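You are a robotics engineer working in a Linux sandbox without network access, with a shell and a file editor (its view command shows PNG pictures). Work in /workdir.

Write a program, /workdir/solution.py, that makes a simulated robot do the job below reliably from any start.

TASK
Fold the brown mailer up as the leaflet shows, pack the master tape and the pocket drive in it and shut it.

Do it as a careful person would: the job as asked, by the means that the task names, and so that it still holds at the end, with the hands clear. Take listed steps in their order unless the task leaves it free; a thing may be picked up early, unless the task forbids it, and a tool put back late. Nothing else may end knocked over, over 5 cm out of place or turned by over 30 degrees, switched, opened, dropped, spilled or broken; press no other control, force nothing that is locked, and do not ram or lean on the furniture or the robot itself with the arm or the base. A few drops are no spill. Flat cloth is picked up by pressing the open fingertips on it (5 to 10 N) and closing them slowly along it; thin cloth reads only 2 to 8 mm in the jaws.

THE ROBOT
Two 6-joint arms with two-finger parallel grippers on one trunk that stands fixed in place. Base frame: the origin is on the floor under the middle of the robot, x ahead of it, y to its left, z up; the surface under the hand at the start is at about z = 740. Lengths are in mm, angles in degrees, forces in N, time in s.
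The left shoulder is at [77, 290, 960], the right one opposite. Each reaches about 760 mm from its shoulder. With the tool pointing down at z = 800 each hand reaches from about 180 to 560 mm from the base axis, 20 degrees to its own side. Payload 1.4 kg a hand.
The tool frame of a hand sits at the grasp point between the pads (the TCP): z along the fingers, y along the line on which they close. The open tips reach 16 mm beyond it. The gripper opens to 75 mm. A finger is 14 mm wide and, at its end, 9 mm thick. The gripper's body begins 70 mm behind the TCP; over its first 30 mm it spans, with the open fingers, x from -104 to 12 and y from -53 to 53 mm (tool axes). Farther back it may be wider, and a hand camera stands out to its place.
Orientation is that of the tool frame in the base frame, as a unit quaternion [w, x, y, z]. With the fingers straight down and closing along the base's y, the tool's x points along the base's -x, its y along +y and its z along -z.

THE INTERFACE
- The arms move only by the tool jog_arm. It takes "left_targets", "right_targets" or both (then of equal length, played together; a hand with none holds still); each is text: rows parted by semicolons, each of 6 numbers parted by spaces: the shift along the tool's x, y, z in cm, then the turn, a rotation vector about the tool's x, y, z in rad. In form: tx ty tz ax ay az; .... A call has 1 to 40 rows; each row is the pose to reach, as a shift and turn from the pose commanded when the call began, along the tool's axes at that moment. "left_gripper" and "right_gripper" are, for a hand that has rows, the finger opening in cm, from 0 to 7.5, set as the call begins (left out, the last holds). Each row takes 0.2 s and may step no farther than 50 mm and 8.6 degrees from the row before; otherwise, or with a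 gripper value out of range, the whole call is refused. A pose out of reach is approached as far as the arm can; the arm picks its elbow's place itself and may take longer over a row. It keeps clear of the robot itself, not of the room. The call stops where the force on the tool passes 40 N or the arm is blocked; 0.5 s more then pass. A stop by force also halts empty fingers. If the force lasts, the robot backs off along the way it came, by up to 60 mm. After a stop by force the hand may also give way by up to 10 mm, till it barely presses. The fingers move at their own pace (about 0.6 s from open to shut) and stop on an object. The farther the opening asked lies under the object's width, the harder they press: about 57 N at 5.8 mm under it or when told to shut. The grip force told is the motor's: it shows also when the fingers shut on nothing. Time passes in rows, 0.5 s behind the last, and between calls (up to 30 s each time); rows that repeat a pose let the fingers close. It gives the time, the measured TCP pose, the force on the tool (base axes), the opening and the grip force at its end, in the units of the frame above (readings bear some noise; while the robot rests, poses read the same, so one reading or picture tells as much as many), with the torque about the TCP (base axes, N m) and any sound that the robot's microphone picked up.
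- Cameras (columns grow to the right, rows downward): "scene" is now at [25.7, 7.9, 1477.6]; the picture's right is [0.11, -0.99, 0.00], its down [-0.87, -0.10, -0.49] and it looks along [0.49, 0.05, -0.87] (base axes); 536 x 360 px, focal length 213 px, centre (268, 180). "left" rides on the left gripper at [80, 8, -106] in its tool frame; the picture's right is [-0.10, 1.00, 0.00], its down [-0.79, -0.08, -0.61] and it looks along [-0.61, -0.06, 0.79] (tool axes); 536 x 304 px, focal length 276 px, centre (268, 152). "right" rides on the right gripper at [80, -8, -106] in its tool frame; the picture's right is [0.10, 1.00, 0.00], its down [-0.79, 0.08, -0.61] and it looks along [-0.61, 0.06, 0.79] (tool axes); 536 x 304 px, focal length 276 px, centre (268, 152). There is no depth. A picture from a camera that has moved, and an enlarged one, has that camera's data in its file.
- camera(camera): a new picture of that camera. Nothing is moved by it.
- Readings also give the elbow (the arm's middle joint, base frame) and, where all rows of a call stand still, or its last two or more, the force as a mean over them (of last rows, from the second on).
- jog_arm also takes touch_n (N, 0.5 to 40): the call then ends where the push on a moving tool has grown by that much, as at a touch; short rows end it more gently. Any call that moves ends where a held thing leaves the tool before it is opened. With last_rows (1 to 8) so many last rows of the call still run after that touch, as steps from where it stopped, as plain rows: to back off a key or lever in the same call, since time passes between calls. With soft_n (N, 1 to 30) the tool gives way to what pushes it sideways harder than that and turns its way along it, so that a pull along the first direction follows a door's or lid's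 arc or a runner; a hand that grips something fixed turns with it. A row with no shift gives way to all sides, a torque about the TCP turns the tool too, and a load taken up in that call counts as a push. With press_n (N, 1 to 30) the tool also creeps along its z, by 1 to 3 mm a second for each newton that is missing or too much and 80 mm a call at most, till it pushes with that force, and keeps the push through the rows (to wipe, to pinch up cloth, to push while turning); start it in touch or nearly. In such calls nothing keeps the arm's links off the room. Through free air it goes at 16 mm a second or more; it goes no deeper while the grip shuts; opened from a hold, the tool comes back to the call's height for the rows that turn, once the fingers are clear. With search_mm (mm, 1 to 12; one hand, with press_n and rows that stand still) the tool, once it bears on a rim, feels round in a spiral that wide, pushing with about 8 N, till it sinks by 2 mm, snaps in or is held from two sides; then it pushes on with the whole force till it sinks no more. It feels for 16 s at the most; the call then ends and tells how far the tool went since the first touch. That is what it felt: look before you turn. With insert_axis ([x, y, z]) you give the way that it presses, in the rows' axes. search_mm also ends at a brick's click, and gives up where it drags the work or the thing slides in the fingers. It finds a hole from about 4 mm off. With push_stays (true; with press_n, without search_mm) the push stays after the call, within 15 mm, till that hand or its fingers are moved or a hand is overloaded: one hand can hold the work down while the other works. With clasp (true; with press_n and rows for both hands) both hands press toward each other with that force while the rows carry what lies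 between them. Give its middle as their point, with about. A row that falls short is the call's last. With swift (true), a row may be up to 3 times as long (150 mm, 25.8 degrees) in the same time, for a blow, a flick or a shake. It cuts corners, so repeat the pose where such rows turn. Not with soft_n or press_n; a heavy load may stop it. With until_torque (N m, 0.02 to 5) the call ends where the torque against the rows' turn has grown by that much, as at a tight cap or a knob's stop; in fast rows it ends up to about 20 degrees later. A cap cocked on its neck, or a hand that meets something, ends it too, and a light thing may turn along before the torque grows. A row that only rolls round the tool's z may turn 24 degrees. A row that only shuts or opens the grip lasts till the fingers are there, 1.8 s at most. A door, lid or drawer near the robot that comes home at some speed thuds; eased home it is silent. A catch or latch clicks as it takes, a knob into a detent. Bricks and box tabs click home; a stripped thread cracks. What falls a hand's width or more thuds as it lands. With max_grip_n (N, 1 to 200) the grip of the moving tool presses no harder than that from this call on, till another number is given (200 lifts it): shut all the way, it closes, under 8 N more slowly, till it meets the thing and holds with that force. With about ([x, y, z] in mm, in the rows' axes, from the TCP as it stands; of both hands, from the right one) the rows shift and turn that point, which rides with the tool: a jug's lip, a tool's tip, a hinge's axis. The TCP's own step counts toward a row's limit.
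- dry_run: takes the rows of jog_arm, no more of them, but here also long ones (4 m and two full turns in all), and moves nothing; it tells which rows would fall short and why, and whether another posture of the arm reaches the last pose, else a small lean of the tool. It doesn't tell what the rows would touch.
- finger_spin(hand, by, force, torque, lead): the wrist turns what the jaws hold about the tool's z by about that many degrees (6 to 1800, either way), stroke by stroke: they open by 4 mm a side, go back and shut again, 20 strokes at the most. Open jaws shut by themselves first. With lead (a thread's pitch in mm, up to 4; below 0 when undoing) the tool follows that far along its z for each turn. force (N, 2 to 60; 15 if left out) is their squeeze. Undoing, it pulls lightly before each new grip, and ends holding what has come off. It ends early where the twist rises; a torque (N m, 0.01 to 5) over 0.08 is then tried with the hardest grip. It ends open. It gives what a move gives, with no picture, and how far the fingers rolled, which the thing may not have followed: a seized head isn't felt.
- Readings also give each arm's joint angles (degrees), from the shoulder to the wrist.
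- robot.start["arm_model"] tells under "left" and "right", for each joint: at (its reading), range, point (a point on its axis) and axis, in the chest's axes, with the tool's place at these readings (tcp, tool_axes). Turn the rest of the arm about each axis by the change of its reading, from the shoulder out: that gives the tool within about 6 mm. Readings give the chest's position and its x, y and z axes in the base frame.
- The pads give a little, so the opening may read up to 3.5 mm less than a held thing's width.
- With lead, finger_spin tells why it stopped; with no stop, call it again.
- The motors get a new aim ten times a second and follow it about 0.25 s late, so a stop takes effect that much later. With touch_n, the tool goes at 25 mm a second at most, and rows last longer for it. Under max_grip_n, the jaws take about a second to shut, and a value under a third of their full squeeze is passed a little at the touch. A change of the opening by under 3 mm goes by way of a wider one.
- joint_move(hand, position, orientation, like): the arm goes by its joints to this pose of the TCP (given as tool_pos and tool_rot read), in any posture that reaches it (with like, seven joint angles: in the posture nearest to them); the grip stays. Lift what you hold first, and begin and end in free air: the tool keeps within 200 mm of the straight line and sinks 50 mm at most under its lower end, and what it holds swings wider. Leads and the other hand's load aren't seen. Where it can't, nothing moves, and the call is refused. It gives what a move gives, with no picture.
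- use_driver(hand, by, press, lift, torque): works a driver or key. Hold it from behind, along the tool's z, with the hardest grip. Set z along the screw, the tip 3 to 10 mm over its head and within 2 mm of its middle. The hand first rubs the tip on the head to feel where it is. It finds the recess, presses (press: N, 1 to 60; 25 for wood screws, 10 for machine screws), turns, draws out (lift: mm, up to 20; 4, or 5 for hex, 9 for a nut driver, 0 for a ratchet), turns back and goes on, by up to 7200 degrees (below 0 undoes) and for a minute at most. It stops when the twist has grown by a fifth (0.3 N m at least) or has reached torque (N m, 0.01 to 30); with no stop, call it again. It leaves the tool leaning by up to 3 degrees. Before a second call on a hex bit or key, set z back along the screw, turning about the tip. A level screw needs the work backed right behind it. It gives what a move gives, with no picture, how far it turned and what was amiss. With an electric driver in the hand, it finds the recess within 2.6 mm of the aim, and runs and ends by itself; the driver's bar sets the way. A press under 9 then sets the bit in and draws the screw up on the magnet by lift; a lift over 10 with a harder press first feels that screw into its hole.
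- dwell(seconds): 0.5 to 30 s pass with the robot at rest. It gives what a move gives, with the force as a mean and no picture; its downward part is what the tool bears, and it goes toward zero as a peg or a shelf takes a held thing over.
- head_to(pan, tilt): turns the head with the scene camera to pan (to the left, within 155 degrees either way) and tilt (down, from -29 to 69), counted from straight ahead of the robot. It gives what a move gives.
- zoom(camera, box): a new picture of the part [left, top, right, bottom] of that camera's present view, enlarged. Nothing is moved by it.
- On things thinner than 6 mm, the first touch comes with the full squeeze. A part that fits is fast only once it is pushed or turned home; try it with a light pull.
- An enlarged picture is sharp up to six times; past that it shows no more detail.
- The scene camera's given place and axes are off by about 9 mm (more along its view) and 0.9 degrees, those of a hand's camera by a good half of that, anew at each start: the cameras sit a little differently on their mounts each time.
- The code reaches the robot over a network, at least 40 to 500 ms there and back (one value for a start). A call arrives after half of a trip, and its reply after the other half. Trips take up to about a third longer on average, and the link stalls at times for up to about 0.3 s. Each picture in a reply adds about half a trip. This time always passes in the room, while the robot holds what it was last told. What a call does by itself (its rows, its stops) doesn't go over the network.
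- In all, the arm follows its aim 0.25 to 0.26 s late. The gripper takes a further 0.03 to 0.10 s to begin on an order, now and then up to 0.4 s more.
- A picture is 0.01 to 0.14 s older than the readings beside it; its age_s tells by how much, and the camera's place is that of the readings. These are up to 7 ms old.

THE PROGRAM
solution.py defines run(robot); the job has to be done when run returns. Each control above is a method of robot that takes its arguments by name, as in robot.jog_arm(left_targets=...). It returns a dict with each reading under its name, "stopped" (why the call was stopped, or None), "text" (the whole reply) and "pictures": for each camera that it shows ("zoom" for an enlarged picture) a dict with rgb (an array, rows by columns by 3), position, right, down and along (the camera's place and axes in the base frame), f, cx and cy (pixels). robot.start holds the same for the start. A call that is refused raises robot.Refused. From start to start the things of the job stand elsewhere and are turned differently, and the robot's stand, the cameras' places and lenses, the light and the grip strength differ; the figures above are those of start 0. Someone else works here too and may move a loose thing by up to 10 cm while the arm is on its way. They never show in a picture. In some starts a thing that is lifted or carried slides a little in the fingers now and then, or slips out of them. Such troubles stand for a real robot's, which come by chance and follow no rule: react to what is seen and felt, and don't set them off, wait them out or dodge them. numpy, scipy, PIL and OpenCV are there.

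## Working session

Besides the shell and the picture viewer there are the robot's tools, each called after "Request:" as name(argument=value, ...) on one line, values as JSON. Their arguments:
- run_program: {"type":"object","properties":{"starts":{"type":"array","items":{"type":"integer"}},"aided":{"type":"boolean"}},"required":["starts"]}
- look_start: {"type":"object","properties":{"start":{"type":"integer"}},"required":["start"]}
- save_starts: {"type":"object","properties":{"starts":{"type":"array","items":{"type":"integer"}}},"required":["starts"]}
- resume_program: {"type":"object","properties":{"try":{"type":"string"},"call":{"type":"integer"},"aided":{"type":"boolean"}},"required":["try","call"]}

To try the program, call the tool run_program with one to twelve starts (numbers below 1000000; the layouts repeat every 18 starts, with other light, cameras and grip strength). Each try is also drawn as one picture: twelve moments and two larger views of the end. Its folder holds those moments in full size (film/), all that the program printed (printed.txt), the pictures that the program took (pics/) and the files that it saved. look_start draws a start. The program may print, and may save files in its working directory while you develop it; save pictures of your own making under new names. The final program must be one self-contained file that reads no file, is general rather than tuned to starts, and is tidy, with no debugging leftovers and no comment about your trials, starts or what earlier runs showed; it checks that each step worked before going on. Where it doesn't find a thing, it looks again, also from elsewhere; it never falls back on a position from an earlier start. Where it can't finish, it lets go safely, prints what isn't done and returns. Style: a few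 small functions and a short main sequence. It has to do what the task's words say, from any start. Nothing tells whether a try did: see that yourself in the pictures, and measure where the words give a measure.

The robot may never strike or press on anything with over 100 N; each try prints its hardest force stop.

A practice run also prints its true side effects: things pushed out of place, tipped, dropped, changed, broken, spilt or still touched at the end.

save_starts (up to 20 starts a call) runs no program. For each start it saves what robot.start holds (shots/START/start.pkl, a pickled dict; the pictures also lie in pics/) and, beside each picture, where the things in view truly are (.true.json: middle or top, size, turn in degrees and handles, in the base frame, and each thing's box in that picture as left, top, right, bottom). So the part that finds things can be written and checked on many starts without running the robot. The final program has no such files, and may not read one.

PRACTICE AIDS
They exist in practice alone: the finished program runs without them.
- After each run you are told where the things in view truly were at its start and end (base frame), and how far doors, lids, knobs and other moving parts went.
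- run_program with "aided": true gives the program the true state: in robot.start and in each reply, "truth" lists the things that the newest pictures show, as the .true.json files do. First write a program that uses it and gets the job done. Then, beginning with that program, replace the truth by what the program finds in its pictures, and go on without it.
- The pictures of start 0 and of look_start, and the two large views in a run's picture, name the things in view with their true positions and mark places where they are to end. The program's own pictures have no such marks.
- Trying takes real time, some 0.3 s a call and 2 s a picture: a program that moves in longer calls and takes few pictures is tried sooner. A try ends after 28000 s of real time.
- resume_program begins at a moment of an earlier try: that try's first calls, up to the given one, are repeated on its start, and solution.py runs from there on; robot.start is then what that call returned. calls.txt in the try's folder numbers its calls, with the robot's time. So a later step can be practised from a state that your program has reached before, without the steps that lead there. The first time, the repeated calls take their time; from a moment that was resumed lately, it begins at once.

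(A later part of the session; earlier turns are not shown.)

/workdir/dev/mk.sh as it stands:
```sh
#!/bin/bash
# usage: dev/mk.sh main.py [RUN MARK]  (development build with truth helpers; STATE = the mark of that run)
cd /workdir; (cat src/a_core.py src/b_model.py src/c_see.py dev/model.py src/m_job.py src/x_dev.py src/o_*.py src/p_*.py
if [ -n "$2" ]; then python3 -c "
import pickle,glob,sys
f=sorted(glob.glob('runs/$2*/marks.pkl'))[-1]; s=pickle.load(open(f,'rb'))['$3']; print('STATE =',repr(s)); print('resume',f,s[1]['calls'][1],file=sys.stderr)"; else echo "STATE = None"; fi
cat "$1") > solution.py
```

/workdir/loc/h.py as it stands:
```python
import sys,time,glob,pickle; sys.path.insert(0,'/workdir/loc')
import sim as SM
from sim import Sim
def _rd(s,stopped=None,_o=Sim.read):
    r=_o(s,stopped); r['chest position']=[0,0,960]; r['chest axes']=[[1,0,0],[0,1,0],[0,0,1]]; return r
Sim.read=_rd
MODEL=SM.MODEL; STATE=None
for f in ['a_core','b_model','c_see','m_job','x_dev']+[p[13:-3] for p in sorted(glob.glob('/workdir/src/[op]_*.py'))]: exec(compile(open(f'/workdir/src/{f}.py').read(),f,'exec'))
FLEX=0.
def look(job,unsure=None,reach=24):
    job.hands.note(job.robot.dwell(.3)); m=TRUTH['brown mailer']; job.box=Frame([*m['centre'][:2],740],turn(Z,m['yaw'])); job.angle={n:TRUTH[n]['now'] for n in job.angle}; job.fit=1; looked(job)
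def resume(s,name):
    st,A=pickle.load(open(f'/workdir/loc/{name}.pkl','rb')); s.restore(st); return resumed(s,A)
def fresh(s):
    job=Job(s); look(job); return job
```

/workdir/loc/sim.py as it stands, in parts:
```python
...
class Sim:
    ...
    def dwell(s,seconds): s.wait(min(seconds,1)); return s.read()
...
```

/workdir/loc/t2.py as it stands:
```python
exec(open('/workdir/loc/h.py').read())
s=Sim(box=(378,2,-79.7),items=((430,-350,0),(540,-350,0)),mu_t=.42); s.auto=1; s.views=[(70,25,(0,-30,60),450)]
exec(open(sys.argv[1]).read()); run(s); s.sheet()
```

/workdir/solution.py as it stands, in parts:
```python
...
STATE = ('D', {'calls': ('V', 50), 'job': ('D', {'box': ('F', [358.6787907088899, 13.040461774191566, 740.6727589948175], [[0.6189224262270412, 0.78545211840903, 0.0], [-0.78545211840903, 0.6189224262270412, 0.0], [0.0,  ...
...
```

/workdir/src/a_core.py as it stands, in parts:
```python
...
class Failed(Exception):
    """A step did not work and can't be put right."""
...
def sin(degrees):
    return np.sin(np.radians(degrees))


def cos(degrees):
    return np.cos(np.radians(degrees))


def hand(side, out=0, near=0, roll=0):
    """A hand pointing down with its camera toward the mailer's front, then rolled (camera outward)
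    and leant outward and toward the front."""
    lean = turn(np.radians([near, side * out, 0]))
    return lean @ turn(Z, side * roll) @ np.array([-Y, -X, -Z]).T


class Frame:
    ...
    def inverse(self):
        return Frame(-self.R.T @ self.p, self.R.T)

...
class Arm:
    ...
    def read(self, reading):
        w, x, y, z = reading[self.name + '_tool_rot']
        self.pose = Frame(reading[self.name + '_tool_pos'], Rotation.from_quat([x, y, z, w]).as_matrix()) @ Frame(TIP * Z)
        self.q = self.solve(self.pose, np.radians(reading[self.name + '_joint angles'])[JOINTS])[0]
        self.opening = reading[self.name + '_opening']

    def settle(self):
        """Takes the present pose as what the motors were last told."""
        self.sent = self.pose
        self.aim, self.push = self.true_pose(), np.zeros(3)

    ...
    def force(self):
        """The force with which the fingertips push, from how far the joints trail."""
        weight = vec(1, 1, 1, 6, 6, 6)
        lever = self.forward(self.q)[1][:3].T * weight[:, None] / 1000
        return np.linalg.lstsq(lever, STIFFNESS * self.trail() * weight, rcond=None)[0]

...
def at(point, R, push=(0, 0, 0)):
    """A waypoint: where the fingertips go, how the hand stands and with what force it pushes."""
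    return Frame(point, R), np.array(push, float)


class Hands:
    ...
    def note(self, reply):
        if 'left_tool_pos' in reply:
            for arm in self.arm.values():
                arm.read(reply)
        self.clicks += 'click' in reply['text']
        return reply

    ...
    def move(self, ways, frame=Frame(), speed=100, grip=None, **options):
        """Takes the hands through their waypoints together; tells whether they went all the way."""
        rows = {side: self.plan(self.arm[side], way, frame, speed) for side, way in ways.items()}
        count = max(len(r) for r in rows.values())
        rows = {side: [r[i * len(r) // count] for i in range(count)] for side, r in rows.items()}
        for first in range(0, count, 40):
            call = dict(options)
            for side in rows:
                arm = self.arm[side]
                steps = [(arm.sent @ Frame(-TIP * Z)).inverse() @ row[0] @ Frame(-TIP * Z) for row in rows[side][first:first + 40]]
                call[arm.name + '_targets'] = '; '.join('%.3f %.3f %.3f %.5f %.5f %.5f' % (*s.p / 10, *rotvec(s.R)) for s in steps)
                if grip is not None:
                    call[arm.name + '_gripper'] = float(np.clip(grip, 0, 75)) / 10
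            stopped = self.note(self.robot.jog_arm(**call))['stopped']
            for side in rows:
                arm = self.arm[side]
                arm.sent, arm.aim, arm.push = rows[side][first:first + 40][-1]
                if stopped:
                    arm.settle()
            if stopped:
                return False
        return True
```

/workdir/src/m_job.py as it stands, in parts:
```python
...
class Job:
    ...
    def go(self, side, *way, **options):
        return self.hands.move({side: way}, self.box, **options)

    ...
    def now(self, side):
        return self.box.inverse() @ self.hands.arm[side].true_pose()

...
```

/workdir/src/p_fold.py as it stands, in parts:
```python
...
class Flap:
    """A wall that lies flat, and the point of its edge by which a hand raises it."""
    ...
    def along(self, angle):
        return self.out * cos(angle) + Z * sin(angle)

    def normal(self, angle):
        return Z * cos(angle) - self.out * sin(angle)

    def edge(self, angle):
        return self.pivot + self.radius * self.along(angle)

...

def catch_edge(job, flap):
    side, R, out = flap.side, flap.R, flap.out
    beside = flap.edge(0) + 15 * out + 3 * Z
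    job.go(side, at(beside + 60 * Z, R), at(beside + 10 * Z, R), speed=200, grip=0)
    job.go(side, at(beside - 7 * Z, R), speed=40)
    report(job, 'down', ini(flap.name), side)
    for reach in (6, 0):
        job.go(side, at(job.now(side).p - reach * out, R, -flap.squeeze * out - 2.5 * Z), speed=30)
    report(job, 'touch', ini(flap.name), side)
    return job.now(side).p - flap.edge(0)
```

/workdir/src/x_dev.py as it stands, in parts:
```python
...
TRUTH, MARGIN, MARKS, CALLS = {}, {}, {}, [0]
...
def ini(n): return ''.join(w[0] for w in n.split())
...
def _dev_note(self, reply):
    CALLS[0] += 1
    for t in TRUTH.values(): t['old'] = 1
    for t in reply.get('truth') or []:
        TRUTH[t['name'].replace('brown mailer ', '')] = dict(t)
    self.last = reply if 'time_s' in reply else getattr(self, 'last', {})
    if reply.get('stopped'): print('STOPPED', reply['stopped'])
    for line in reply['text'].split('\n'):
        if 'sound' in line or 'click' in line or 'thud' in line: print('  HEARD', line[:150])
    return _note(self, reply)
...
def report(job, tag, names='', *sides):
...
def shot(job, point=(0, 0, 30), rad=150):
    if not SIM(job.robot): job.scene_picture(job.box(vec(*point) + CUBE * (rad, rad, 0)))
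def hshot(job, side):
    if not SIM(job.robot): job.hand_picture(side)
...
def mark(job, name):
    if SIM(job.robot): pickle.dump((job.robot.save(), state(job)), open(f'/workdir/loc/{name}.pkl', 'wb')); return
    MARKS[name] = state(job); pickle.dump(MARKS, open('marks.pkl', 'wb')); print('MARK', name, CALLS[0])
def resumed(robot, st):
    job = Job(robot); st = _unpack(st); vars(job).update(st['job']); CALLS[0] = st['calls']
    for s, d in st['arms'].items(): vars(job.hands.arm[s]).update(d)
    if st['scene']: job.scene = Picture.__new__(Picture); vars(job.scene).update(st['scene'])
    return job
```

```bash
cd /workdir && sed -n '/^def hold/,$p' runs/020_start12/solution.py; cut -c1-200 runs/020_start12/printed.txt
```

```text
def hold(job, side, point, R, force=26):
    """Presses the shut fingers on the card."""
    point = vec(*point, 5)
    job.go(side, at(point + 80 * Z, R), at(point + 15 * Z, R), speed=150, grip=0)
    job.go(side, at(point - 4 * Z, R), speed=50)
    job.go(side, at(job.now(side).p, R, -force * Z))


def stand_by(job, *sides):
    """Takes hands up and out to their own sides of the mailer."""
    ways = {}
    for side in sides:
        now = job.now(side)
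        up = vec(*now.p[:2], max(now.p[2], 85))
        ways[side] = [at(now.p, now.R), at(up, now.R), at((side * 180, np.clip(up[1], -40, 0), 110), hand(side, out=25, roll=60))]
    job.both(ways, speed=200)


def lift_off(job, side, height=90, shift=(0, 0, 0)):
    now = job.now(side)
    job.go(side, at(now.p, now.R), at(now.p + height * Z + shift, now.R), speed=150)


class Flap:
    """A wall that lies flat, and the point of its edge by which a hand raises it."""

    def __init__(self, name, side, R, pivot, edge, lift, squeeze):
        self.name, self.side, self.R, self.lift, self.squeeze = name, side, R, lift, squeeze
        self.pivot = vec(*pivot, 1.5)
        self.radius = np.linalg.norm(vec(*edge, 1.5) - self.pivot)
        self.out = (vec(*edge, 1.5) - self.pivot) / self.radius

    def along(self, angle):
        return self.out * cos(angle) + Z * sin(angle)

    def normal(self, angle):
        return Z * cos(angle) - self.out * sin(angle)

    def edge(self, angle):
        return self.pivot + self.radius * self.along(angle)

    def behind(self, angle, overlap):
        """Where the fingertips are when they lie against the flap, so far below its edge."""
        return self.edge(angle) - overlap * self.along(max(angle, 90)) + 10 * self.out


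def break_crease(job, flap, top=65):
    """Pushes the shut fingers against the edge of a flat wall and lifts it by friction."""
    side, R, out = flap.side, flap.R, flap.out
    beside = flap.edge(0) + 14 * out + 3 * Z
    job.go(side, at(beside + 60 * Z, R), at(beside + 10 * Z, R), speed=150, grip=0)
    job.go(side, at(beside - 5 * Z, R), speed=40)
    report(job, 'down', ini(flap.name), side)
    for reach in (6, 0):
        job.go(side, at(job.now(side).p - reach * out, R, -flap.squeeze * out - 2.5 * Z), speed=30)
    report(job, 'touch', ini(flap.name), side)
    offset = job.now(side).p - flap.edge(0)
    way = [at(flap.edge(a) + offset, R, flap.lift * min(1, a / 6) * flap.normal(a) - flap.squeeze * flap.along(a))
           for a in (3, 8, *range(15, top + 1, 10))]
    job.go(side, *way, speed=flap.radius * .7)
    report(job, 'lift', ini(flap.name) + ' l rlw', side)
    job.go(side, at(job.now(side).p, R), at(flap.edge(top) + offset + 8 * Z, R), at(flap.edge(30) + offset + 15 * out + 15 * Z, R))


def push_over(job, flap, start, top, overlap=18):
    """Gets behind a wall that stands at the start angle and pushes it on to the top angle."""
    side, R = flap.side, flap.R
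    first = flap.behind(start, overlap)
    job.go(side, at(first + 15 * flap.out + 25 * Z, R), at(first + 12 * flap.out, R), speed=150, grip=0)
    way = [at(flap.behind(a, overlap), R, flap.lift * (np.interp(a, [start, start + 35], [0, 1]) * flap.normal(a)
                                                      - np.interp(a, [50, 80], [.6, 0]) * flap.along(a)))
           for a in np.linspace(start, top, 13)]
    job.go(side, *way, speed=flap.radius)
    report(job, 'over', ini(flap.name) + ' l rlw rbe rfe', side)


def let_back(job, flap, top, overlap=18):
    way = [at(flap.behind(a, overlap), flap.R) for a in np.linspace(top - 10, 65, 6)]
    job.go(flap.side, *way, at(flap.behind(62, -25), flap.R), speed=150)
    report(job, 'rest', ini(flap.name) + ' l rlw rbe rfe', flap.side)


def raise_back(job):
    flap = Flap('back wall', 1, hand(1, out=36, roll=85), (92, 51.5), (92, 199), 2, 5)
    hold(job, -1, (10, 25), hand(-1, out=35, roll=70))
    break_crease(job, flap)
    stand_by(job, -1)
    job.look()
    hold(job, -1, (-172, 25), hand(-1, out=25, near=0, roll=20))
    push_over(job, flap, job.angle[flap.name], 142)
    let_back(job, flap, 142)


def raise_front(job):
    flap = Flap('front wall', 1, hand(1, out=33, roll=90), (26, -51.5), (26, -112.3), 4.2, 8)
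    hold(job, -1, (-8, 6), hand(-1, out=38, roll=85))
    break_crease(job, flap, 55)
    lift_off(job, -1, 10)
    job.look()
    hold(job, -1, (-55, 15), hand(-1, out=38, near=8, roll=85))
    flap = Flap('front wall', 1, hand(1, out=36, near=8, roll=90), (45, -51.5), (45, -112.3), 4.2, 8)
    push_over(job, flap, job.angle[flap.name], 145, 12)
    let_back(job, flap, 145, 12)
def run(robot):
    job = Job(robot)
    stand_by(job, 1, -1)
    place_blank(job, square_on(job, 305))
    stand_by(job, 1, -1)
    shot(job, (0, 50, 0), 220)
    raise_back(job)
    job.go(1, at((180, 120, 160), job.now(1).R))
    stand_by(job, 1, -1)
    job.look(); shot(job, (0, 0, 0), 220); report(job, 'back', 'bw l tf rlw llw rbe lbe')
    drag(job, square_on(job, 375), {s: vec(s * 62, -5, 0) for s in NAME}, {s: hand(s, out=36, near=5, roll=80) for s in NAME})
    stand_by(job, 1)
    raise_front(job)
    stand_by(job, 1, -1)
    job.look(); shot(job, (0, 0, 0), 220); report(job, 'front', 'fw bw rfe lfe')
dragged      t=12 box [323.   0. 741.] -86.0/0  tip [ 59.2 -40.4   3.9] F [-0.2 -3.3 -5.2] op 0.3
dragged      t=12 box [323.   0. 741.] -86.0/0  tip [-63.2 -12.   10.4] F [ 0.7 -2.8 -6.5] op 0.0
off          t=14 box [322.   0. 742.] -86.0/0 
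dragged      t=20 box [313.   1. 741.] -88.0/0  tip [63.8 25.6  3.8] F [ 0.7 -3.1 -4.8] op 0.3
dragged      t=20 box [313.   1. 741.] -88.0/0  tip [-57.9  36.5  11. ] F [ 0.4 -2.5 -6. ] op 0.0
off          t=22 box [313.   1. 742.] -88.0/0 
down         t=36 box [313.   0. 741.] -88.0/0 bw=0.0 tip [ 94.2 212.5   2.2] F [-0.8  0.2 -1. ] op 0.3
touch        t=39 box [313.   0. 741.] -88.0/0 bw=0.0 tip [ 95.  200.9   2. ] F [ 0.1 -4.9 -2.6] op 0.3
lift         t=43 box [313.   0. 741.] -88.0/0 bw=12.5 l=-1.3 rlw=-1.2 tip [103.3  83.4 116.4] F [ 0.4 -0.8  1.1] op 0.3
over         t=61 box [309.   1. 742.] -89.0/0 bw=14.2 l=9.5 rlw=7.3 rbe=-0.8 rfe=0.0 tip [ 91.6 -46.1  80.6] F [ 0.1 -0.2 -2.1] op 0.3
rest         t=65 box [309.   1. 742.] -89.0/0 bw=65.0 l=1.1 rlw=1.4 rbe=-1.4 rfe=0.0 tip [ 93.3 128.3 151.6] F [ 0.5 -0.3  1.6] op 0.3
back         t=71 box [309.   1. 742.] -89.0/0 bw=65.0 l=1.1 tf=-0.6 rlw=1.4 llw=0.0 rbe=-1.4 lbe=-1.4
dragged      t=79 box [357.   0. 741.] -87.0/0  tip [68.8 60.1  3.6] F [-1.4  3.2 -7.6] op 0.3
dragged      t=79 box [357.   0. 741.] -87.0/0  tip [-66.   58.   12.8] F [ 2.2  3.4 -8. ] op 0.0
off          t=81 box [358.   0. 741.] -87.0/0 
down         t=93 box [360.  -2. 741.] -87.0/0 fw=0.0 tip [  25.2 -125.3    1. ] F [-0.9  0.3 -1.9] op 0.3
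touch        t=96 box [360.  -2. 741.] -87.0/0 fw=0.1 tip [  24.8 -114.     2.1] F [ 0.5  7.5 -1.5] op 0.3
lift         t=99 box [364.  -1. 741.] -85.0/0 fw=0.0 l=-0.2 rlw=1.3 tip [ 22.8 -37.3  61.6] F [ 0.6 -0.8  1.2] op 0.3
over         t=116 box [371.  -6. 741.] -83.0/0 fw=0.0 l=-0.2 rlw=1.3 rbe=-1.3 rfe=0.2 tip [ 52.5 -12.9  26.5] F [-0.4 -0.1 -0.4] op 0.3
rest         t=119 box [370.  -6. 741.] -83.0/0 fw=0.0 l=-0.2 rlw=1.3 rbe=-1.3 rfe=0.2 tip [ 47.8 -91.1  77.3] F [ 0.9 -0.5  1.7] op 0.3
front        t=122 box [370.  -6. 741.] -82.0/0 fw=0.0 bw=57.9 rfe=0.2 lfe=1.3
```

```bash
cd /workdir && python3 - <<'EOF'
s=open('/workdir/src/p_fold.py').read()
i=s.index('def catch_edge')
s=s[:i]+'''def catch_edge(job, flap):
    """Sets the shut fingers on the table beside a flat wall and slides them against its edge."""
    side, R, out = flap.side, flap.R, flap.out
    beside = flap.edge(0) + 15 * out + 3 * Z
    job.go(side, at(beside + 60 * Z, R), at(beside + 10 * Z, R), speed=200, grip=0)
    job.go(side, at(beside - 6 * Z, R), at(beside - 6 * Z, R, -4.5 * Z), speed=40)
    report(job, 'down', ini(flap.name), side)
    start = job.now(side).p
    job.go(side, *[at(start - 6 * out, R, -share * flap.squeeze * out - 4 * Z) for share in (.4, .7, .9, 1)], speed=30)
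    report(job, 'touch', ini(flap.name), side)
    return job.now(side).p - flap.edge(0)
'''
open('/workdir/src/p_fold.py','w').write(s)
EOF
cat > dev/m6.py <<'EOF'
def run(robot):
    job = resumed(robot, STATE) if STATE else resume(robot, 'held')
    p = job.now(-1)
    job.go(-1, at(p.p, p.R, (0, -5, -23)))
    flap = Flap('front wall', 1, hand(1, near=0, roll=-90), (26, -51.5), (26, -112.3), 4.2, 7.5)
    offset = catch_edge(job, flap)
    if abs(offset @ flap.out - 7) > 6: return
    def way(angles, N=7.5):
        return [at(flap.edge(a) + offset, flap.R, N * Y + Z * np.clip((4.4 * min(1, a / 8) - N * sin(a)) / cos(a), -1, 9)) for a in angles]
    job.go(1, *way((0, 3, 10, 20, 30)), speed=50); report(job, 'lift', 'fw', 1, -1); hshot(job, 1)
    if job.hands.arm[1].force() @ job.box.R @ Y < 3: return
    for a in (45, 60):
        job.go(1, *way((a,), 7.5 - (a - 30) / 12), speed=50); report(job, 'lift%d' % a, 'fw', 1, -1)
    job.go(1, at(job.now(1).p - 8 * Y, flap.R), at(flap.edge(15) - 25 * Y + 10 * Z, flap.R), speed=80); report(job, 'back', 'fw', 1, -1)
    mark(job, 'one')
    def P(a): return flap.edge(a) - 13 * flap.along(max(a, 90)) + 8 * flap.out
    def F(a): return 4.2 * (np.interp(a, [20, 50], [0, 1]) * flap.normal(a) - np.interp(a, [20, 35, 50, 80], [0, .8, .6, 0]) * flap.along(a))
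    job.go(1, at(P(20) + 10 * flap.out, flap.R), *[at(P(a), flap.R, F(a)) for a in range(20, 101, 10)], speed=60); report(job, 'over', 'fw', 1, -1)
    for t in (0, 15):
        if t: job.go(1, *[at(P(a), flap.R, F(a)) for a in range(70, 101, 10)], speed=60); job.hands.note(robot.dwell(seconds=t)); report(job, 'held', 'fw', 1)
        job.go(1, *[at(P(a), flap.R) for a in (90, 70, 50, 40)], speed=100); report(job, 'rest', 'fw', 1)
    job.go(1, *[at(P(a), flap.R, F(a)) for a in range(70, 141, 10)], speed=60); report(job, 'over', 'fw lfe rfe', 1, -1)
    job.go(1, at(P(143), flap.R, 2 * F(143)), speed=60); report(job, 'over', 'fw lfe rfe', 1, -1); shot(job, (0, -20, 30), 130)
    job.go(1, *[at(P(a), flap.R) for a in (130, 110, 90, 70, 50)], speed=100); report(job, 'rest', 'fw lfe rfe', 1)
    mark(job, 'two')
EOF
python3 loc/t2.py dev/m6.py; dev/mk.sh dev/m6.py 024 held
```

```text
down      #55 t=94 box [356  13 742] -51/0 fw=-0 R [  28.1 -128.5    0.1] F [-0.6  0.5 -6.7] op -0.0
touch     #56 t=95 box [356  13 742] -51/0 fw=-0 R [  29.  -120.3    0.2] F [-0.1  7.1 -3.6] op -0.0
lift      #57 t=97 box [356  13 742] -51/0 fw=25 R [  29.1 -114.9   26.2] F [0.6 7.1 3.9] op -0.0 L [ 0.1 24.6  7.5] F [ -0.   -4.9 -22.8] op -0.0
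lift45    #58 t=98 box [356  13 742] -51/0 fw=38 R [  29.1 -107.4   38.8] F [0.6 6.2 2.5] op -0.0 L [ 0.1 24.5  7.5] F [ -0.   -4.8 -22.8] op -0.0
lift60    #59 t=99 box [356  13 742] -51/0 fw=61 R [ 29.1 -88.8  54.6] F [ 0.   4.9 -0.7] op -0.0 L [ 0.1 24.3  7.5] F [ -0.   -4.8 -22.8] op -0.0
back      #60 t=101 box [356  13 742] -51/0 fw=25 R [  26.8 -135.    27. ] F [ 0.1  0.2 -0.3] op -0.0 L [ 0.2 24.2  7.5] F [ -0.   -4.8 -22.8] op -0.0
over      #61 t=104 box [356  13 742] -51/0 fw=102 R [ 27.3 -50.1  49.8] F [ 0.   3.9 -1.2] op -0.0 L [ 0.3 23.8  7.5] F [ -0.   -4.8 -22.8] op -0.0
rest      #62 t=106 box [356  13 742] -51/0 fw=52 R [  26.8 -106.4   26.7] F [-0.2  0.3  0.2] op -0.0
held      #64 t=108 box [356  13 742] -51/0 fw=102 R [ 27.3 -51.   49. ] F [-0.   3.9 -0.8] op -0.0
rest      #65 t=110 box [356  13 742] -51/0 fw=52 R [  26.7 -106.3   26.6] F [-0.2  0.2  0.3] op -0.0
over      #66 t=113 box [356  13 742] -51/0 fw=135 lfe=-1 rfe=-1 R [ 27.1 -26.7  36.3] F [-0.4  3.3 -5.4] op -0.0 L [ 0.4 22.7  7.5] F [ -0.1  -4.5 -22.7] op -0.0
over      #67 t=114 box [356  13 742] -51/0 fw=138 lfe=-2 rfe=-2 R [ 27.1 -25.1  34.8] F [-0.4  5.7 -9.1] op -0.0 L [ 0.4 22.6  7.5] F [ -0.1  -4.5 -22.6] op -0.0
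rest      #68 t=116 box [356  13 742] -51/0 fw=77 lfe=-0 rfe=-0 R [ 25.3 -98.7  34.3] F [0.1 0.2 0.3] op -0.0
resume runs/024_start12/marks.pkl 50
```

Request:
resume_program(try="024_start12", call=50, aided=true)

```text
start 12: the program ran to its end; ended at 153 s after 18 calls; force stops 1, the hardest at 40 N; side effects: mailer is still touched; picture: runs/028_start12/film.png
truly, at the start (base frame, mm): brown mailer middle [378.0, 2.0, 741.0], turned -80.0 degrees; master tape middle [363.0, -278.0, 748.0], turned -73.0 degrees; brown mailer inside top [382.0, 3.0, 743.0], turned -80.0 degrees; pocket drive middle [552.0, -222.0, 748.0], turned 9.0 degrees; brown mailer left outer wall middle [358.0, 114.0, 741.0], turned to -0.0 degrees (shut 90.0, open 0.0); brown mailer left front ear middle [280.0, 89.0, 741.0], turned to -0.0 degrees (shut 90.0, open 0.0); brown mailer left wall top middle [352.0, 148.0, 741.0], turned to -0.0 degrees (shut 90.0, open 0.0); brown mailer left inner wall middle [346.0, 180.0, 741.0], turned to -0.0 degrees (shut 90.0, open 0.0); brown mailer front wall middle [298.0, -12.0, 741.0], turned to 0.0 degrees (shut 90.0, open 0.0); brown mailer left back ear middle [439.0, 117.0, 741.0], turned to 0.0 degrees (shut 90.0, open 0.0); brown mailer back wall middle [459.0, 17.0, 741.0], turned to -0.0 degrees (shut 90.0, open 0.0); brown mailer right inner wall middle [410.0, -176.0, 741.0], turned to -0.0 degrees (shut 90.0, open 0.0); brown mailer right front ear middle [317.0, -113.0, 741.0], turned to -0.0 degrees (shut 90.0, open 0.0); brown mailer right wall top middle [404.0, -143.0, 741.0], turned to -0.0 degrees (shut 90.0, open 0.0); brown mailer right outer wall middle [398.0, -110.0, 741.0], turned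 to -0.0 degrees (shut 90.0, open 0.0); brown mailer left lid wing middle [521.0, 124.0, 741.0], turned to 0.0 degrees (shut 90.0, open 0.0)
truly, at the end (base frame, mm): brown mailer middle [383.0, 27.0, 741.0], turned -49.0 degrees; master tape middle [363.0, -278.0, 748.0], turned -73.0 degrees; brown mailer inside top [386.0, 30.0, 743.0], turned -49.0 degrees; pocket drive middle [552.0, -222.0, 748.0], turned 9.0 degrees; brown mailer back wall middle [445.0, 82.0, 741.0], turned to 0.0 degrees (shut 90.0, open 0.0); brown mailer front wall middle [322.0, -27.0, 742.0], turned to 0.0 degrees (shut 90.0, open 0.0); brown mailer right outer wall middle [459.0, -58.0, 742.0], turned to 0.0 degrees (shut 90.0, open 0.0); brown mailer right back ear middle [511.0, 4.0, 742.0], turned to 0.3 degrees (shut 90.0, open 0.0); brown mailer left outer wall middle [308.0, 113.0, 742.0], turned to 0.0 degrees (shut 90.0, open 0.0); brown mailer left back ear middle [376.0, 157.0, 742.0], turned to 0.5 degrees (shut 90.0, open 0.0); brown mailer right front ear middle [391.0, -103.0, 742.0], turned to 0.0 degrees (shut 90.0, open 0.0); brown mailer right wall top middle [481.0, -84.0, 742.0], turned to -0.0 degrees (shut 90.0, open 0.0); brown mailer left front ear middle [255.0, 51.0, 742.0], turned to 0.0 degrees (shut 90.0, open 0.0); brown mailer lid middle [505.0, 135.0, 742.0], turned to 0.1 degrees (shut 90.0, open 0.0); brown mailer left wall top middle [285.0, 138.0, 742.0], turned to -0.0 degrees (shut 90.0, open 0.0); brown mailer right lid wing middle [567.0, 64.0, 742.0], turned to 0.2 degrees (shut 90.0, open 0.0)
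truly, parts that move: brown mailer left outer wall turns from 90 (shut) to 0 (open) degrees: -0 at the start, -0 to 0.3 on the way, 0 at the end; brown mailer left front ear turns from 90 (shut) to 0 (open) degrees: -0 at the start, -0 to -0 on the way, 0 at the end; brown mailer left wall top turns from 90 (shut) to 0 (open) degrees: -0 at the start, -0 to -0 on the way, -0 at the end; brown mailer left inner wall turns from 90 (shut) to 0 (open) degrees: -0 at the start, -0 to -0 on the way, -0 at the end; brown mailer front wall turns from 90 (shut) to 0 (open) degrees: 0 at the start, -0.5 to 13 on the way, 0 at the end; brown mailer left back ear turns from 90 (shut) to 0 (open) degrees: 0 at the start, 0 to 0.5 on the way, 0.5 at the end; brown mailer back wall turns from 90 (shut) to 0 (open) degrees: -0 at the start, -0 to 6.5 on the way, 0 at the end; brown mailer right inner wall turns from 90 (shut) to 0 (open) degrees: -0 at the start, -0 to -0 on the way, -0 at the end
down      #53 t=110 box [365  12 741] -53/0 fw=0 R [  28.3 -130.    -2.4] F [-0.5  0.1 -4.3] op 0.1
STOPPED stopped in row 4 (left hand): the force on the tool passed its limit at 40 N (the readings are from after the stop); the commanded pose is now the measured one
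touch     #54 t=112 box [365  12 741] -52/0 fw=0 R [  29.6 -123.9   -1.9] F [0. 0. 0.] op 0.1
lift      #55 t=114 box [384  28 747] -49/6 fw=13 R [ 34.5 -88.   29.5] F [-0.1  3.4  4.5] op 0.1 L [-0.1 28.7 14.4] F [  2.4  -6.2 -27.4] op 0.2
lift45    #57 t=116 box [384  28 742] -49/0 fw=-0 R [ 36.  -45.9  53.6] F [-0.2 -0.6  2.4] op 0.1 L [ 6.5 26.2 12.5] F [  2.1  -5.6 -26.4] op 0.2
lift60    #58 t=117 box [384  28 742] -49/0 fw=-0 R [ 34.7 -38.4  67.9] F [-0.3 -1.1 -0.5] op 0.1 L [ 6.8 26.2 11.9] F [  2.   -5.6 -26.3] op 0.2
back      #59 t=120 box [384  28 742] -49/0 fw=-0 R [  28.4 -129.2   26.9] F [ 0.2 -0.9  1. ] op 0.1 L [ 6.7 25.8 11.6] F [  1.9  -5.5 -26.1] op 0.2
MARK one 59
over      #60 t=124 box [384  27 742] -49/0 fw=-0 R [ 29.3 -15.   62.7] F [-0.2 -1.2 -1.4] op 0.1 L [ 6.7 25.5 11.5] F [  2.   -5.5 -26.1] op 0.2
rest      #61 t=126 box [384  27 741] -49/0 fw=-0 R [  26.3 -107.3   29.9] F [ 0.  -1.3  0. ] op 0.1
held      #63 t=144 box [383  27 741] -49/0 fw=0 R [ 30.3 -17.2  65.1] F [-0.5 -0.9 -2.7] op 0.1
rest      #64 t=146 box [383  27 741] -49/0 fw=0 R [  26.9 -107.1   28.4] F [ 0.2 -1.5  1. ] op 0.1
over      #65 t=149 box [383  27 741] -49/0 fw=0 lfe=0 rfe=0 R [ 29.5 -16.3  64.6] F [ -2.2   0.2 -13.2] op 0.1 L [ 6.3 24.9 11.4] F [  1.9  -5.4 -26. ] op 0.2
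over      #66 t=150 box [383  27 741] -49/0 fw=0 lfe=0 rfe=0 R [ 30.1 -13.9  64.2] F [ -2.4   3.2 -17.4] op 0.1 L [ 6.3 24.9 11.6] F [  1.9  -5.4 -26. ] op 0.2
rest      #68 t=153 box [383  27 741] -49/0 fw=0 lfe=0 rfe=0 R [  22.2 -126.4   67.9] F [ -3.7   2.5 -19.5] op 0.1
MARK two 68
```

```bash
cd /workdir && python3 - <<'EOF'
s=open('/workdir/src/a_core.py').read()
s=s.replace('''        """Takes the hands through their waypoints together; tells whether they went all the way."""''','''        """Takes the hands through their waypoints together."""''')
s=s.replace('''            for side in rows:
                arm = self.arm[side]
                arm.sent, arm.aim, arm.push = rows[side][first:first + 40][-1]
                if stopped:
                    arm.settle()
            if stopped:
                return False
        return True
''','''            if stopped:
                for arm in self.arm.values():
                    arm.settle()
                raise Failed('a move was stopped')
            for side in rows:
                arm = self.arm[side]
                arm.sent, arm.aim, arm.push = rows[side][first:first + 40][-1]
''')
open('/workdir/src/a_core.py','w').write(s)
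s=open('/workdir/src/p_fold.py').read()
s=s.replace("flap.edge(0) + 15 * out + 3 * Z","flap.edge(0) + 12 * out + 3 * Z").replace("-4.5 * Z), speed=40","-3.5 * Z), speed=40").replace("- 4 * Z) for share in (.4, .7, .9, 1)]","- 3.5 * Z) for share in np.linspace(.3, 1, 8)]").replace("start - 6 * out","start - 4 * out")
open('/workdir/src/p_fold.py','w').write(s)
s=open('/workdir/dev/m6.py').read()
s=s.replace("(0, -5, -23)","(0, -4, -18)")
open('/workdir/dev/m6.py','w').write(s)
EOF
dev/mk.sh dev/m6.py 024 held
```

```text
resume runs/024_start12/marks.pkl 50
```

Request:
resume_program(try="024_start12", call=50, aided=true)

```text
start 12: the program ran to its end; ended at 154 s after 18 calls; force stops 0; side effects: mailer is still touched; picture: runs/029_start12/film.png
truly, at the start (base frame, mm): brown mailer middle [378.0, 2.0, 741.0], turned -80.0 degrees; master tape middle [363.0, -278.0, 748.0], turned -73.0 degrees; brown mailer inside top [382.0, 3.0, 743.0], turned -80.0 degrees; pocket drive middle [552.0, -222.0, 748.0], turned 9.0 degrees; brown mailer left outer wall middle [358.0, 114.0, 741.0], turned to -0.0 degrees (shut 90.0, open 0.0); brown mailer left front ear middle [280.0, 89.0, 741.0], turned to -0.0 degrees (shut 90.0, open 0.0); brown mailer left wall top middle [352.0, 148.0, 741.0], turned to -0.0 degrees (shut 90.0, open 0.0); brown mailer left inner wall middle [346.0, 180.0, 741.0], turned to -0.0 degrees (shut 90.0, open 0.0); brown mailer front wall middle [298.0, -12.0, 741.0], turned to 0.0 degrees (shut 90.0, open 0.0); brown mailer left back ear middle [439.0, 117.0, 741.0], turned to 0.0 degrees (shut 90.0, open 0.0); brown mailer back wall middle [459.0, 17.0, 741.0], turned to -0.0 degrees (shut 90.0,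 open 0.0); brown mailer right inner wall middle [410.0, -176.0, 741.0], turned to -0.0 degrees (shut 90.0, open 0.0); brown mailer right front ear middle [317.0, -113.0, 741.0], turned to -0.0 degrees (shut 90.0, open 0.0); brown mailer right wall top middle [404.0, -143.0, 741.0], turned to -0.0 degrees (shut 90.0, open 0.0); brown mailer right outer wall middle [398.0, -110.0, 741.0], turned to -0.0 degrees (shut 90.0, open 0.0); brown mailer left lid wing middle [521.0, 124.0, 741.0], turned to 0.0 degrees (shut 90.0, open 0.0)
truly, at the end (base frame, mm): brown mailer middle [365.0, 12.0, 741.0], turned -52.0 degrees; master tape middle [363.0, -278.0, 748.0], turned -73.0 degrees; brown mailer inside top [368.0, 14.0, 743.0], turned -52.0 degrees; pocket drive middle [552.0, -222.0, 748.0], turned 9.0 degrees; brown mailer back wall middle [430.0, 62.0, 741.0], turned to 0.0 degrees (shut 90.0, open 0.0); brown mailer front wall middle [315.0, -26.0, 769.0], turned to 67.5 degrees (shut 90.0, open 0.0); brown mailer right front ear middle [378.0, -107.0, 768.0], turned to 0.1 degrees (shut 90.0, open 0.0); brown mailer left back ear middle [366.0, 142.0, 742.0], turned to 0.4 degrees (shut 90.0, open 0.0); brown mailer right back ear middle [491.0, -20.0, 742.0], turned to 0.3 degrees (shut 90.0, open 0.0); brown mailer left outer wall middle [295.0, 102.0, 742.0], turned to 0.0 degrees (shut 90.0, open 0.0); brown mailer right outer wall middle [435.0, -78.0, 742.0], turned to 0.2 degrees (shut 90.0, open 0.0); brown mailer lid middle [494.0, 111.0, 742.0], turned to -0.0 degrees (shut 90.0, open 0.0); brown mailer left front ear middle [253.0, 55.0, 768.0], turned to 0.0 degrees (shut 90.0, open 0.0); brown mailer left wall top middle [275.0, 129.0, 742.0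], turned to -0.0 degrees (shut 90.0, open 0.0); brown mailer right wall top middle [455.0, -105.0, 742.0], turned to -0.0 degrees (shut 90.0, open 0.0); brown mailer left lid wing middle [436.0, 186.0, 742.0], turned to 0.3 degrees (shut 90.0, open 0.0)
truly, parts that move: brown mailer left outer wall turns from 90 (shut) to 0 (open) degrees: -0 at the start, -0 to -0 on the way, 0 at the end; brown mailer left front ear turns from 90 (shut) to 0 (open) degrees: -0 at the start, -0 to -0 on the way, 0 at the end; brown mailer left wall top turns from 90 (shut) to 0 (open) degrees: -0 at the start, -0 to -0 on the way, -0 at the end; brown mailer left inner wall turns from 90 (shut) to 0 (open) degrees: -0 at the start, -0 to -0 on the way, -0 at the end; brown mailer front wall turns from 90 (shut) to 0 (open) degrees: 0 at the start, 0 to 120.1 on the way, 67.5 at the end; brown mailer left back ear turns from 90 (shut) to 0 (open) degrees: 0 at the start, 0 to 0.4 on the way, 0.4 at the end; brown mailer back wall turns from 90 (shut) to 0 (open) degrees: -0 at the start, -0 to 0.3 on the way, 0 at the end; brown mailer right inner wall turns from 90 (shut) to 0 (open) degrees: -0 at the start, -0 to -0 on the way, -0 at the end
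down      #53 t=110 box [365  12 741] -53/0 fw=0 R [  27.2 -127.5   -2.7] F [-0.2  0.1 -3. ] op 0.1
touch     #54 t=112 box [365  12 741] -53/0 fw=-0 R [  28.3 -119.3   -1.9] F [-0.2  7.  -3.4] op 0.1
lift      #55 t=115 box [365  12 742] -52/0 fw=26 R [  28.9 -113.6   24.4] F [0.5 7.4 3. ] op 0.1 L [ 3.1 20.6  3.2] F [  1.3  -3.2 -18.3] op 0.2
lift45    #57 t=117 box [365  12 741] -52/0 fw=42 R [  29.4 -103.8   38.8] F [0.1 6.1 1.2] op 0.1 L [ 3.2 20.7  3.2] F [  1.3  -3.2 -18.4] op 0.2
lift60    #58 t=118 box [365  12 741] -52/0 fw=24 R [ 30.9 -49.3  61.6] F [-0.3  0.9 -0.2] op 0.1 L [ 3.1 20.6  3.2] F [  1.3  -3.2 -18.3] op 0.2
back      #59 t=121 box [365  12 741] -52/0 fw=24 R [  26.2 -134.8   25.1] F [ 0.4 -0.1  1.5] op 0.1 L [ 3.1 20.6  3.2] F [  1.3  -3.2 -18.3] op 0.2
MARK one 59
over      #60 t=124 box [365  12 741] -52/0 fw=107 R [ 27.2 -44.5  47.7] F [0.1 2.8 0.7] op 0.1 L [ 3.1 20.6  3.2] F [  1.3  -3.2 -18.3] op 0.2
rest      #61 t=126 box [365  12 741] -52/0 fw=54 R [  26.7 -107.7   26.6] F [-0.1  0.2  0.3] op 0.1
held      #63 t=144 box [365  12 741] -52/0 fw=106 R [ 26.8 -44.3  49.5] F [0.2 2.7 0. ] op 0.1
rest      #64 t=147 box [365  12 741] -52/0 fw=61 R [  26.1 -106.9   25.6] F [ 0.4 -0.1  1.2] op 0.1
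over      #65 t=149 box [365  12 741] -52/0 fw=118 lfe=0 rfe=0 R [ 26.6 -35.5  43.8] F [-0.8  2.4 -7.3] op 0.1 L [ 3.  20.4  3.2] F [  1.3  -3.2 -18.3] op 0.2
over      #66 t=150 box [365  12 741] -52/0 fw=120 lfe=0 rfe=0 R [ 27.  -35.2  43.7] F [ -1.1   5.  -11.8] op 0.1 L [ 3.  20.4  3.2] F [  1.3  -3.2 -18.3] op 0.2
rest      #68 t=153 box [365  12 741] -52/0 fw=68 lfe=0 rfe=0 R [  23.9 -118.1   60.6] F [ -3.2   2.9 -16.3] op 0.1
MARK two 68
```

```bash
cd /workdir && ls runs/029_start12/pics runs/029_start12/film && python3 -c "
import cv2,glob,numpy as np
f=sorted(glob.glob('runs/029_start12/pics/*.png'))[-2:]+sorted(glob.glob('runs/029_start12/film/*'))[-2:]
print(f)
ims=[cv2.resize(cv2.imread(x),(600,400)) for x in f]
cv2.imwrite('pics/s.png',np.vstack([np.hstack(ims[:2]),np.hstack(ims[2:])]))"
```

```text
runs/029_start12/film:
00_101s.png
01_109s.png
02_109s.png
03_115s.png
04_115s.png
05_124s.png
06_124s.png
07_144s.png
08_144s.png
09_154s.png
10_154s.png
11_154s.png

runs/029_start12/pics:
077_right.json
077_right.png
090_zoom.json
090_zoom.png
['runs/029_start12/pics/077_right.png', 'runs/029_start12/pics/090_zoom.png', 'runs/029_start12/film/10_154s.png', 'runs/029_start12/film/11_154s.png']
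```

View /workdir/pics/s.png

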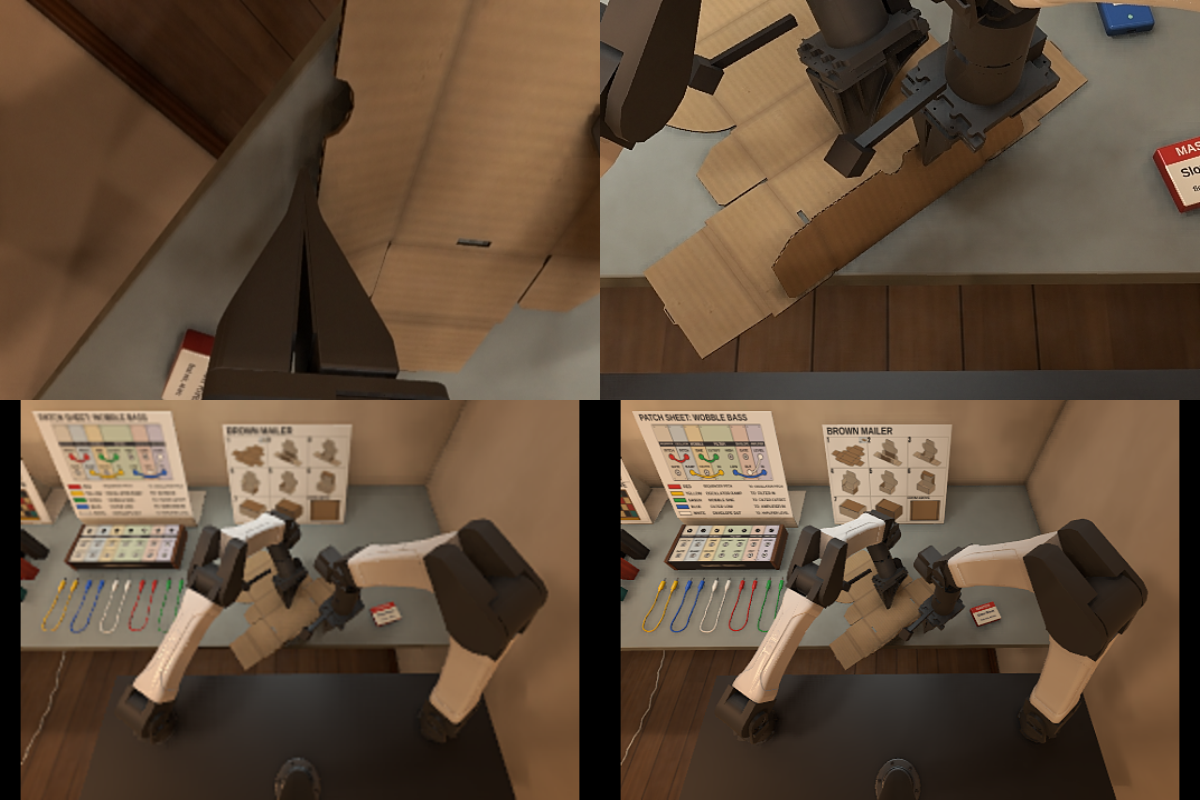

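```bash
cd /workdir && python3 - <<'EOF'
s=open('/workdir/src/x_dev.py').read()
s=s.replace("""        if 'sound' in line or 'click' in line or 'thud' in line: print('  HEARD', line[:150])""","""        if not line.startswith(('time_s', 'left_', 'right_', 'chest', 'head pan', 'stops so', 'stopped', 'picture', 'left joints allow', 'right joints allow')) and line.strip() and not reply.get('pictures'): print('  TEXT#%d' % CALLS[0], line[:330])""")
open('/workdir/src/x_dev.py','w').write(s)
EOF
cat > dev/m7.py <<'EOF'
def run(robot):
    job = resumed(robot, STATE) if STATE else resume(robot, 'one')
    flap = Flap('front wall', 1, hand(1, near=0, roll=-90), (26, -51.5), (26, -112.3), 4.2, 7.5)
    def P(a): return flap.edge(a) - 13 * flap.along(max(a, 90)) + 8 * flap.out
    def F(a): return 4.2 * (np.interp(a, [20, 50], [0, 1]) * flap.normal(a) - np.interp(a, [20, 35, 50, 80], [0, .8, .6, 0]) * flap.along(a))
    job.go(1, at(P(20) + 10 * flap.out, flap.R), *[at(P(a), flap.R, F(a)) for a in range(20, 101, 10)], speed=60); report(job, 'over', 'fw', 1, -1)
    for a in (110, 120, 130, 140):
        job.go(1, at(P(a), flap.R, F(a)), speed=60); report(job, 'over', 'fw lfe rfe', 1, -1)
        print('cmd', job.box.inverse()(job.hands.arm[1].sent.p), job.box.inverse()(job.hands.arm[-1].sent.p))
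    print(job.hands.last['text'], job.hands.last.keys())
EOF
dev/mk.sh dev/m7.py 029 one
```

```text
resume runs/029_start12/marks.pkl 59
```

Request:
resume_program(try="029_start12", call=59, aided=true)

```text
start 12: the program ran to its end; ended at 128 s after 5 calls; force stops 0; side effects: mailer is still touched; mailer front is still touched; picture: runs/030_start12/film.png
truly, at the start (base frame, mm): brown mailer middle [378.0, 2.0, 741.0], turned -80.0 degrees; master tape middle [363.0, -278.0, 748.0], turned -73.0 degrees; brown mailer inside top [382.0, 3.0, 743.0], turned -80.0 degrees; pocket drive middle [552.0, -222.0, 748.0], turned 9.0 degrees; brown mailer left outer wall middle [358.0, 114.0, 741.0], turned to -0.0 degrees (shut 90.0, open 0.0); brown mailer left front ear middle [280.0, 89.0, 741.0], turned to -0.0 degrees (shut 90.0, open 0.0); brown mailer left wall top middle [352.0, 148.0, 741.0], turned to -0.0 degrees (shut 90.0, open 0.0); brown mailer left inner wall middle [346.0, 180.0, 741.0], turned to -0.0 degrees (shut 90.0, open 0.0); brown mailer front wall middle [298.0, -12.0, 741.0], turned to 0.0 degrees (shut 90.0, open 0.0); brown mailer left back ear middle [439.0, 117.0, 741.0], turned to 0.0 degrees (shut 90.0, open 0.0); brown mailer back wall middle [459.0, 17.0, 741.0], turned to -0.0 degrees (shut 90.0, open 0.0); brown mailer right inner wall middle [410.0, -176.0, 741.0], turned to -0.0 degrees (shut 90.0, open 0.0); brown mailer right front ear middle [317.0, -113.0, 741.0], turned to -0.0 degrees (shut 90.0, open 0.0); brown mailer right wall top middle [404.0, -143.0, 741.0], turned to -0.0 degrees (shut 90.0, open 0.0); brown mailer right outer wall middle [398.0, -110.0, 741.0], turned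 to -0.0 degrees (shut 90.0, open 0.0); brown mailer left lid wing middle [521.0, 124.0, 741.0], turned to 0.0 degrees (shut 90.0, open 0.0)
truly, at the end (base frame, mm): brown mailer middle [365.0, 12.0, 741.0], turned -52.0 degrees; master tape middle [363.0, -278.0, 748.0], turned -73.0 degrees; brown mailer inside top [368.0, 14.0, 743.0], turned -52.0 degrees; pocket drive middle [552.0, -222.0, 748.0], turned 9.0 degrees; brown mailer front wall middle [336.0, -11.0, 768.0], turned to 118.6 degrees (shut 90.0, open 0.0); brown mailer back wall middle [430.0, 62.0, 742.0], turned to 0.2 degrees (shut 90.0, open 0.0); brown mailer right front ear middle [398.0, -92.0, 767.0], turned to 0.1 degrees (shut 90.0, open 0.0); brown mailer right outer wall middle [435.0, -78.0, 742.0], turned to 0.2 degrees (shut 90.0, open 0.0); brown mailer left back ear middle [366.0, 142.0, 742.0], turned to 0.4 degrees (shut 90.0, open 0.0); brown mailer right back ear middle [491.0, -20.0, 742.0], turned to 0.3 degrees (shut 90.0, open 0.0); brown mailer left outer wall middle [295.0, 102.0, 742.0], turned to 0.0 degrees (shut 90.0, open 0.0); brown mailer left front ear middle [273.0, 70.0, 767.0], turned to 0.0 degrees (shut 90.0, open 0.0); brown mailer lid middle [494.0, 111.0, 742.0], turned to -0.0 degrees (shut 90.0, open 0.0); brown mailer right wall top middle [455.0, -105.0, 742.0], turned to -0.0 degrees (shut 90.0, open 0.0); brown mailer left wall top middle [275.0, 129.0, 742.0], turned to -0.0 degrees (shut 90.0, open 0.0); brown mailer left lid wing middle [436.0, 186.0, 742.0], turned to 0.3 degrees (shut 90.0, open 0.0)
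truly, parts that move: brown mailer left outer wall turns from 90 (shut) to 0 (open) degrees: -0 at the start, -0 to -0 on the way, 0 at the end; brown mailer left front ear turns from 90 (shut) to 0 (open) degrees: -0 at the start, -0 to -0 on the way, 0 at the end; brown mailer left wall top turns from 90 (shut) to 0 (open) degrees: -0 at the start, -0 to -0 on the way, -0 at the end; brown mailer left inner wall turns from 90 (shut) to 0 (open) degrees: -0 at the start, -0 to -0 on the way, -0 at the end; brown mailer front wall turns from 90 (shut) to 0 (open) degrees: 0 at the start, 0 to 118.6 on the way, 118.6 at the end; brown mailer left back ear turns from 90 (shut) to 0 (open) degrees: 0 at the start, 0 to 0.4 on the way, 0.4 at the end; brown mailer back wall turns from 90 (shut) to 0 (open) degrees: -0 at the start, -0 to 0.2 on the way, 0.2 at the end; brown mailer right inner wall turns from 90 (shut) to 0 (open) degrees: -0 at the start, -0 to -0 on the way, -0 at the end
f reach, approached as far as the arm can: row 1 (row 1: the arm would meet the other arm; short by 3.0 mm and 0.0 degrees)
over      #62 t=126 box [365  12 741] -52/0 fw=118 lfe=0 rfe=0 R [ 27.6 -35.1  43.4] F [-0.2  2.8 -1.7] op 0.1 L [ 2.9 20.6  3.2] F [  1.3  -3.2 -18.3] op 0.2
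cmd [37.  -3.6 46.1] [  5.9  22.5 -62.2]
  TEXT#63 right hand out of reach, approached as far as the arm can: row 1 (row 1: the arm would meet the other arm; short by 8.0 mm and 1.0 degrees)
over      #63 t=127 box [365  12 741] -52/0 fw=118 lfe=0 rfe=0 R [ 27.6 -35.1  43.8] F [-0.7  2.6 -4.4] op 0.1 L [ 2.9 20.6  3.2] F [  1.3  -3.2 -18.3] op 0.2
cmd [37.3 -2.  38.3] [  5.9  22.5 -62.2]
  TEXT#64 right hand out of reach, approached as far as the arm can: row 1 (row 1: the arm would meet the other arm; short by 8.0 mm and 1.0 degrees)
over      #64 t=128 box [365  12 741] -52/0 fw=119 lfe=0 rfe=0 R [ 27.6 -35.1  44.2] F [-1.2  2.5 -7.6] op 0.1 L [ 2.9 20.6  3.2] F [  1.3  -3.2 -18.3] op 0.2
cmd [37.5 -2.2 29.5] [  5.9  22.5 -62.2]
time_s: 128.0
left_tool_pos: [385.6, 18.4, 752.1]
left_tool_rot: [-0.095, 0.431, 0.859, -0.258]
left_contact_force: [1.7, 1.9, 17.5]
left_wrist_torque: [0.06, 0.13, -0.01]
left_opening: 0.2
left_grasp_force: 36.5
left_joint angles: [31.6, 68.3, 0.0, 56.2, 64.9, 59.3, -24.2]
left_elbow: [285.7, 161.6, 1060.0]
right_tool_pos: [355.6, -34.6, 800.7]
right_tool_rot: [0.002, 0.449, 0.893, 0.0]
right_contact_force: [-3.6, -2.6, 1.1]
right_wrist_torque: [-0.03, 0.08, 0.0]
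right_opening: 0.1
right_grasp_force: 35.5
right_joint angles: [35.6, 37.0, 0.0, 97.7, 45.2, 90.2, 89.0]
right_elbow: [205.2, -194.1, 1169.1]
right hand out of reach, approached as far as the arm can: row 1 (row 1: the arm would meet the other arm; short by 8.0 mm and 1.0 degrees)
right joints allow a turn about the tool's z of: [20.0, 0.0]
chest position: [-0.2, -0.0, 960.0]
chest axes: [[1.0, 0.0, 0.0002], [0.0, 1.0, 0.0], [-0.0002, 0.0, 1.0]]
head pan, tilt: [-0.1, 62.0] dict_keys(['stopped', 'text', 'time_s', 'left_tool_pos', 'left_tool_rot', 'left_contact_force', 'left_wrist_torque', 'left_opening', 'left_grasp_force', 'left_joint angles', 'left_elbow', 'right_tool_pos', 'right_tool_rot', 'right_contact_force', 'right_wrist_torque', 'right_opening', 'right_grasp_force', 'right_joint angles', 'right_elbow', 'right hand out of reach, approached as far as the arm can', "right joints allow a turn about the tool's z of", 'chest position', 'chest axes', 'head pan, tilt', 'truth', 'pictures'])
```

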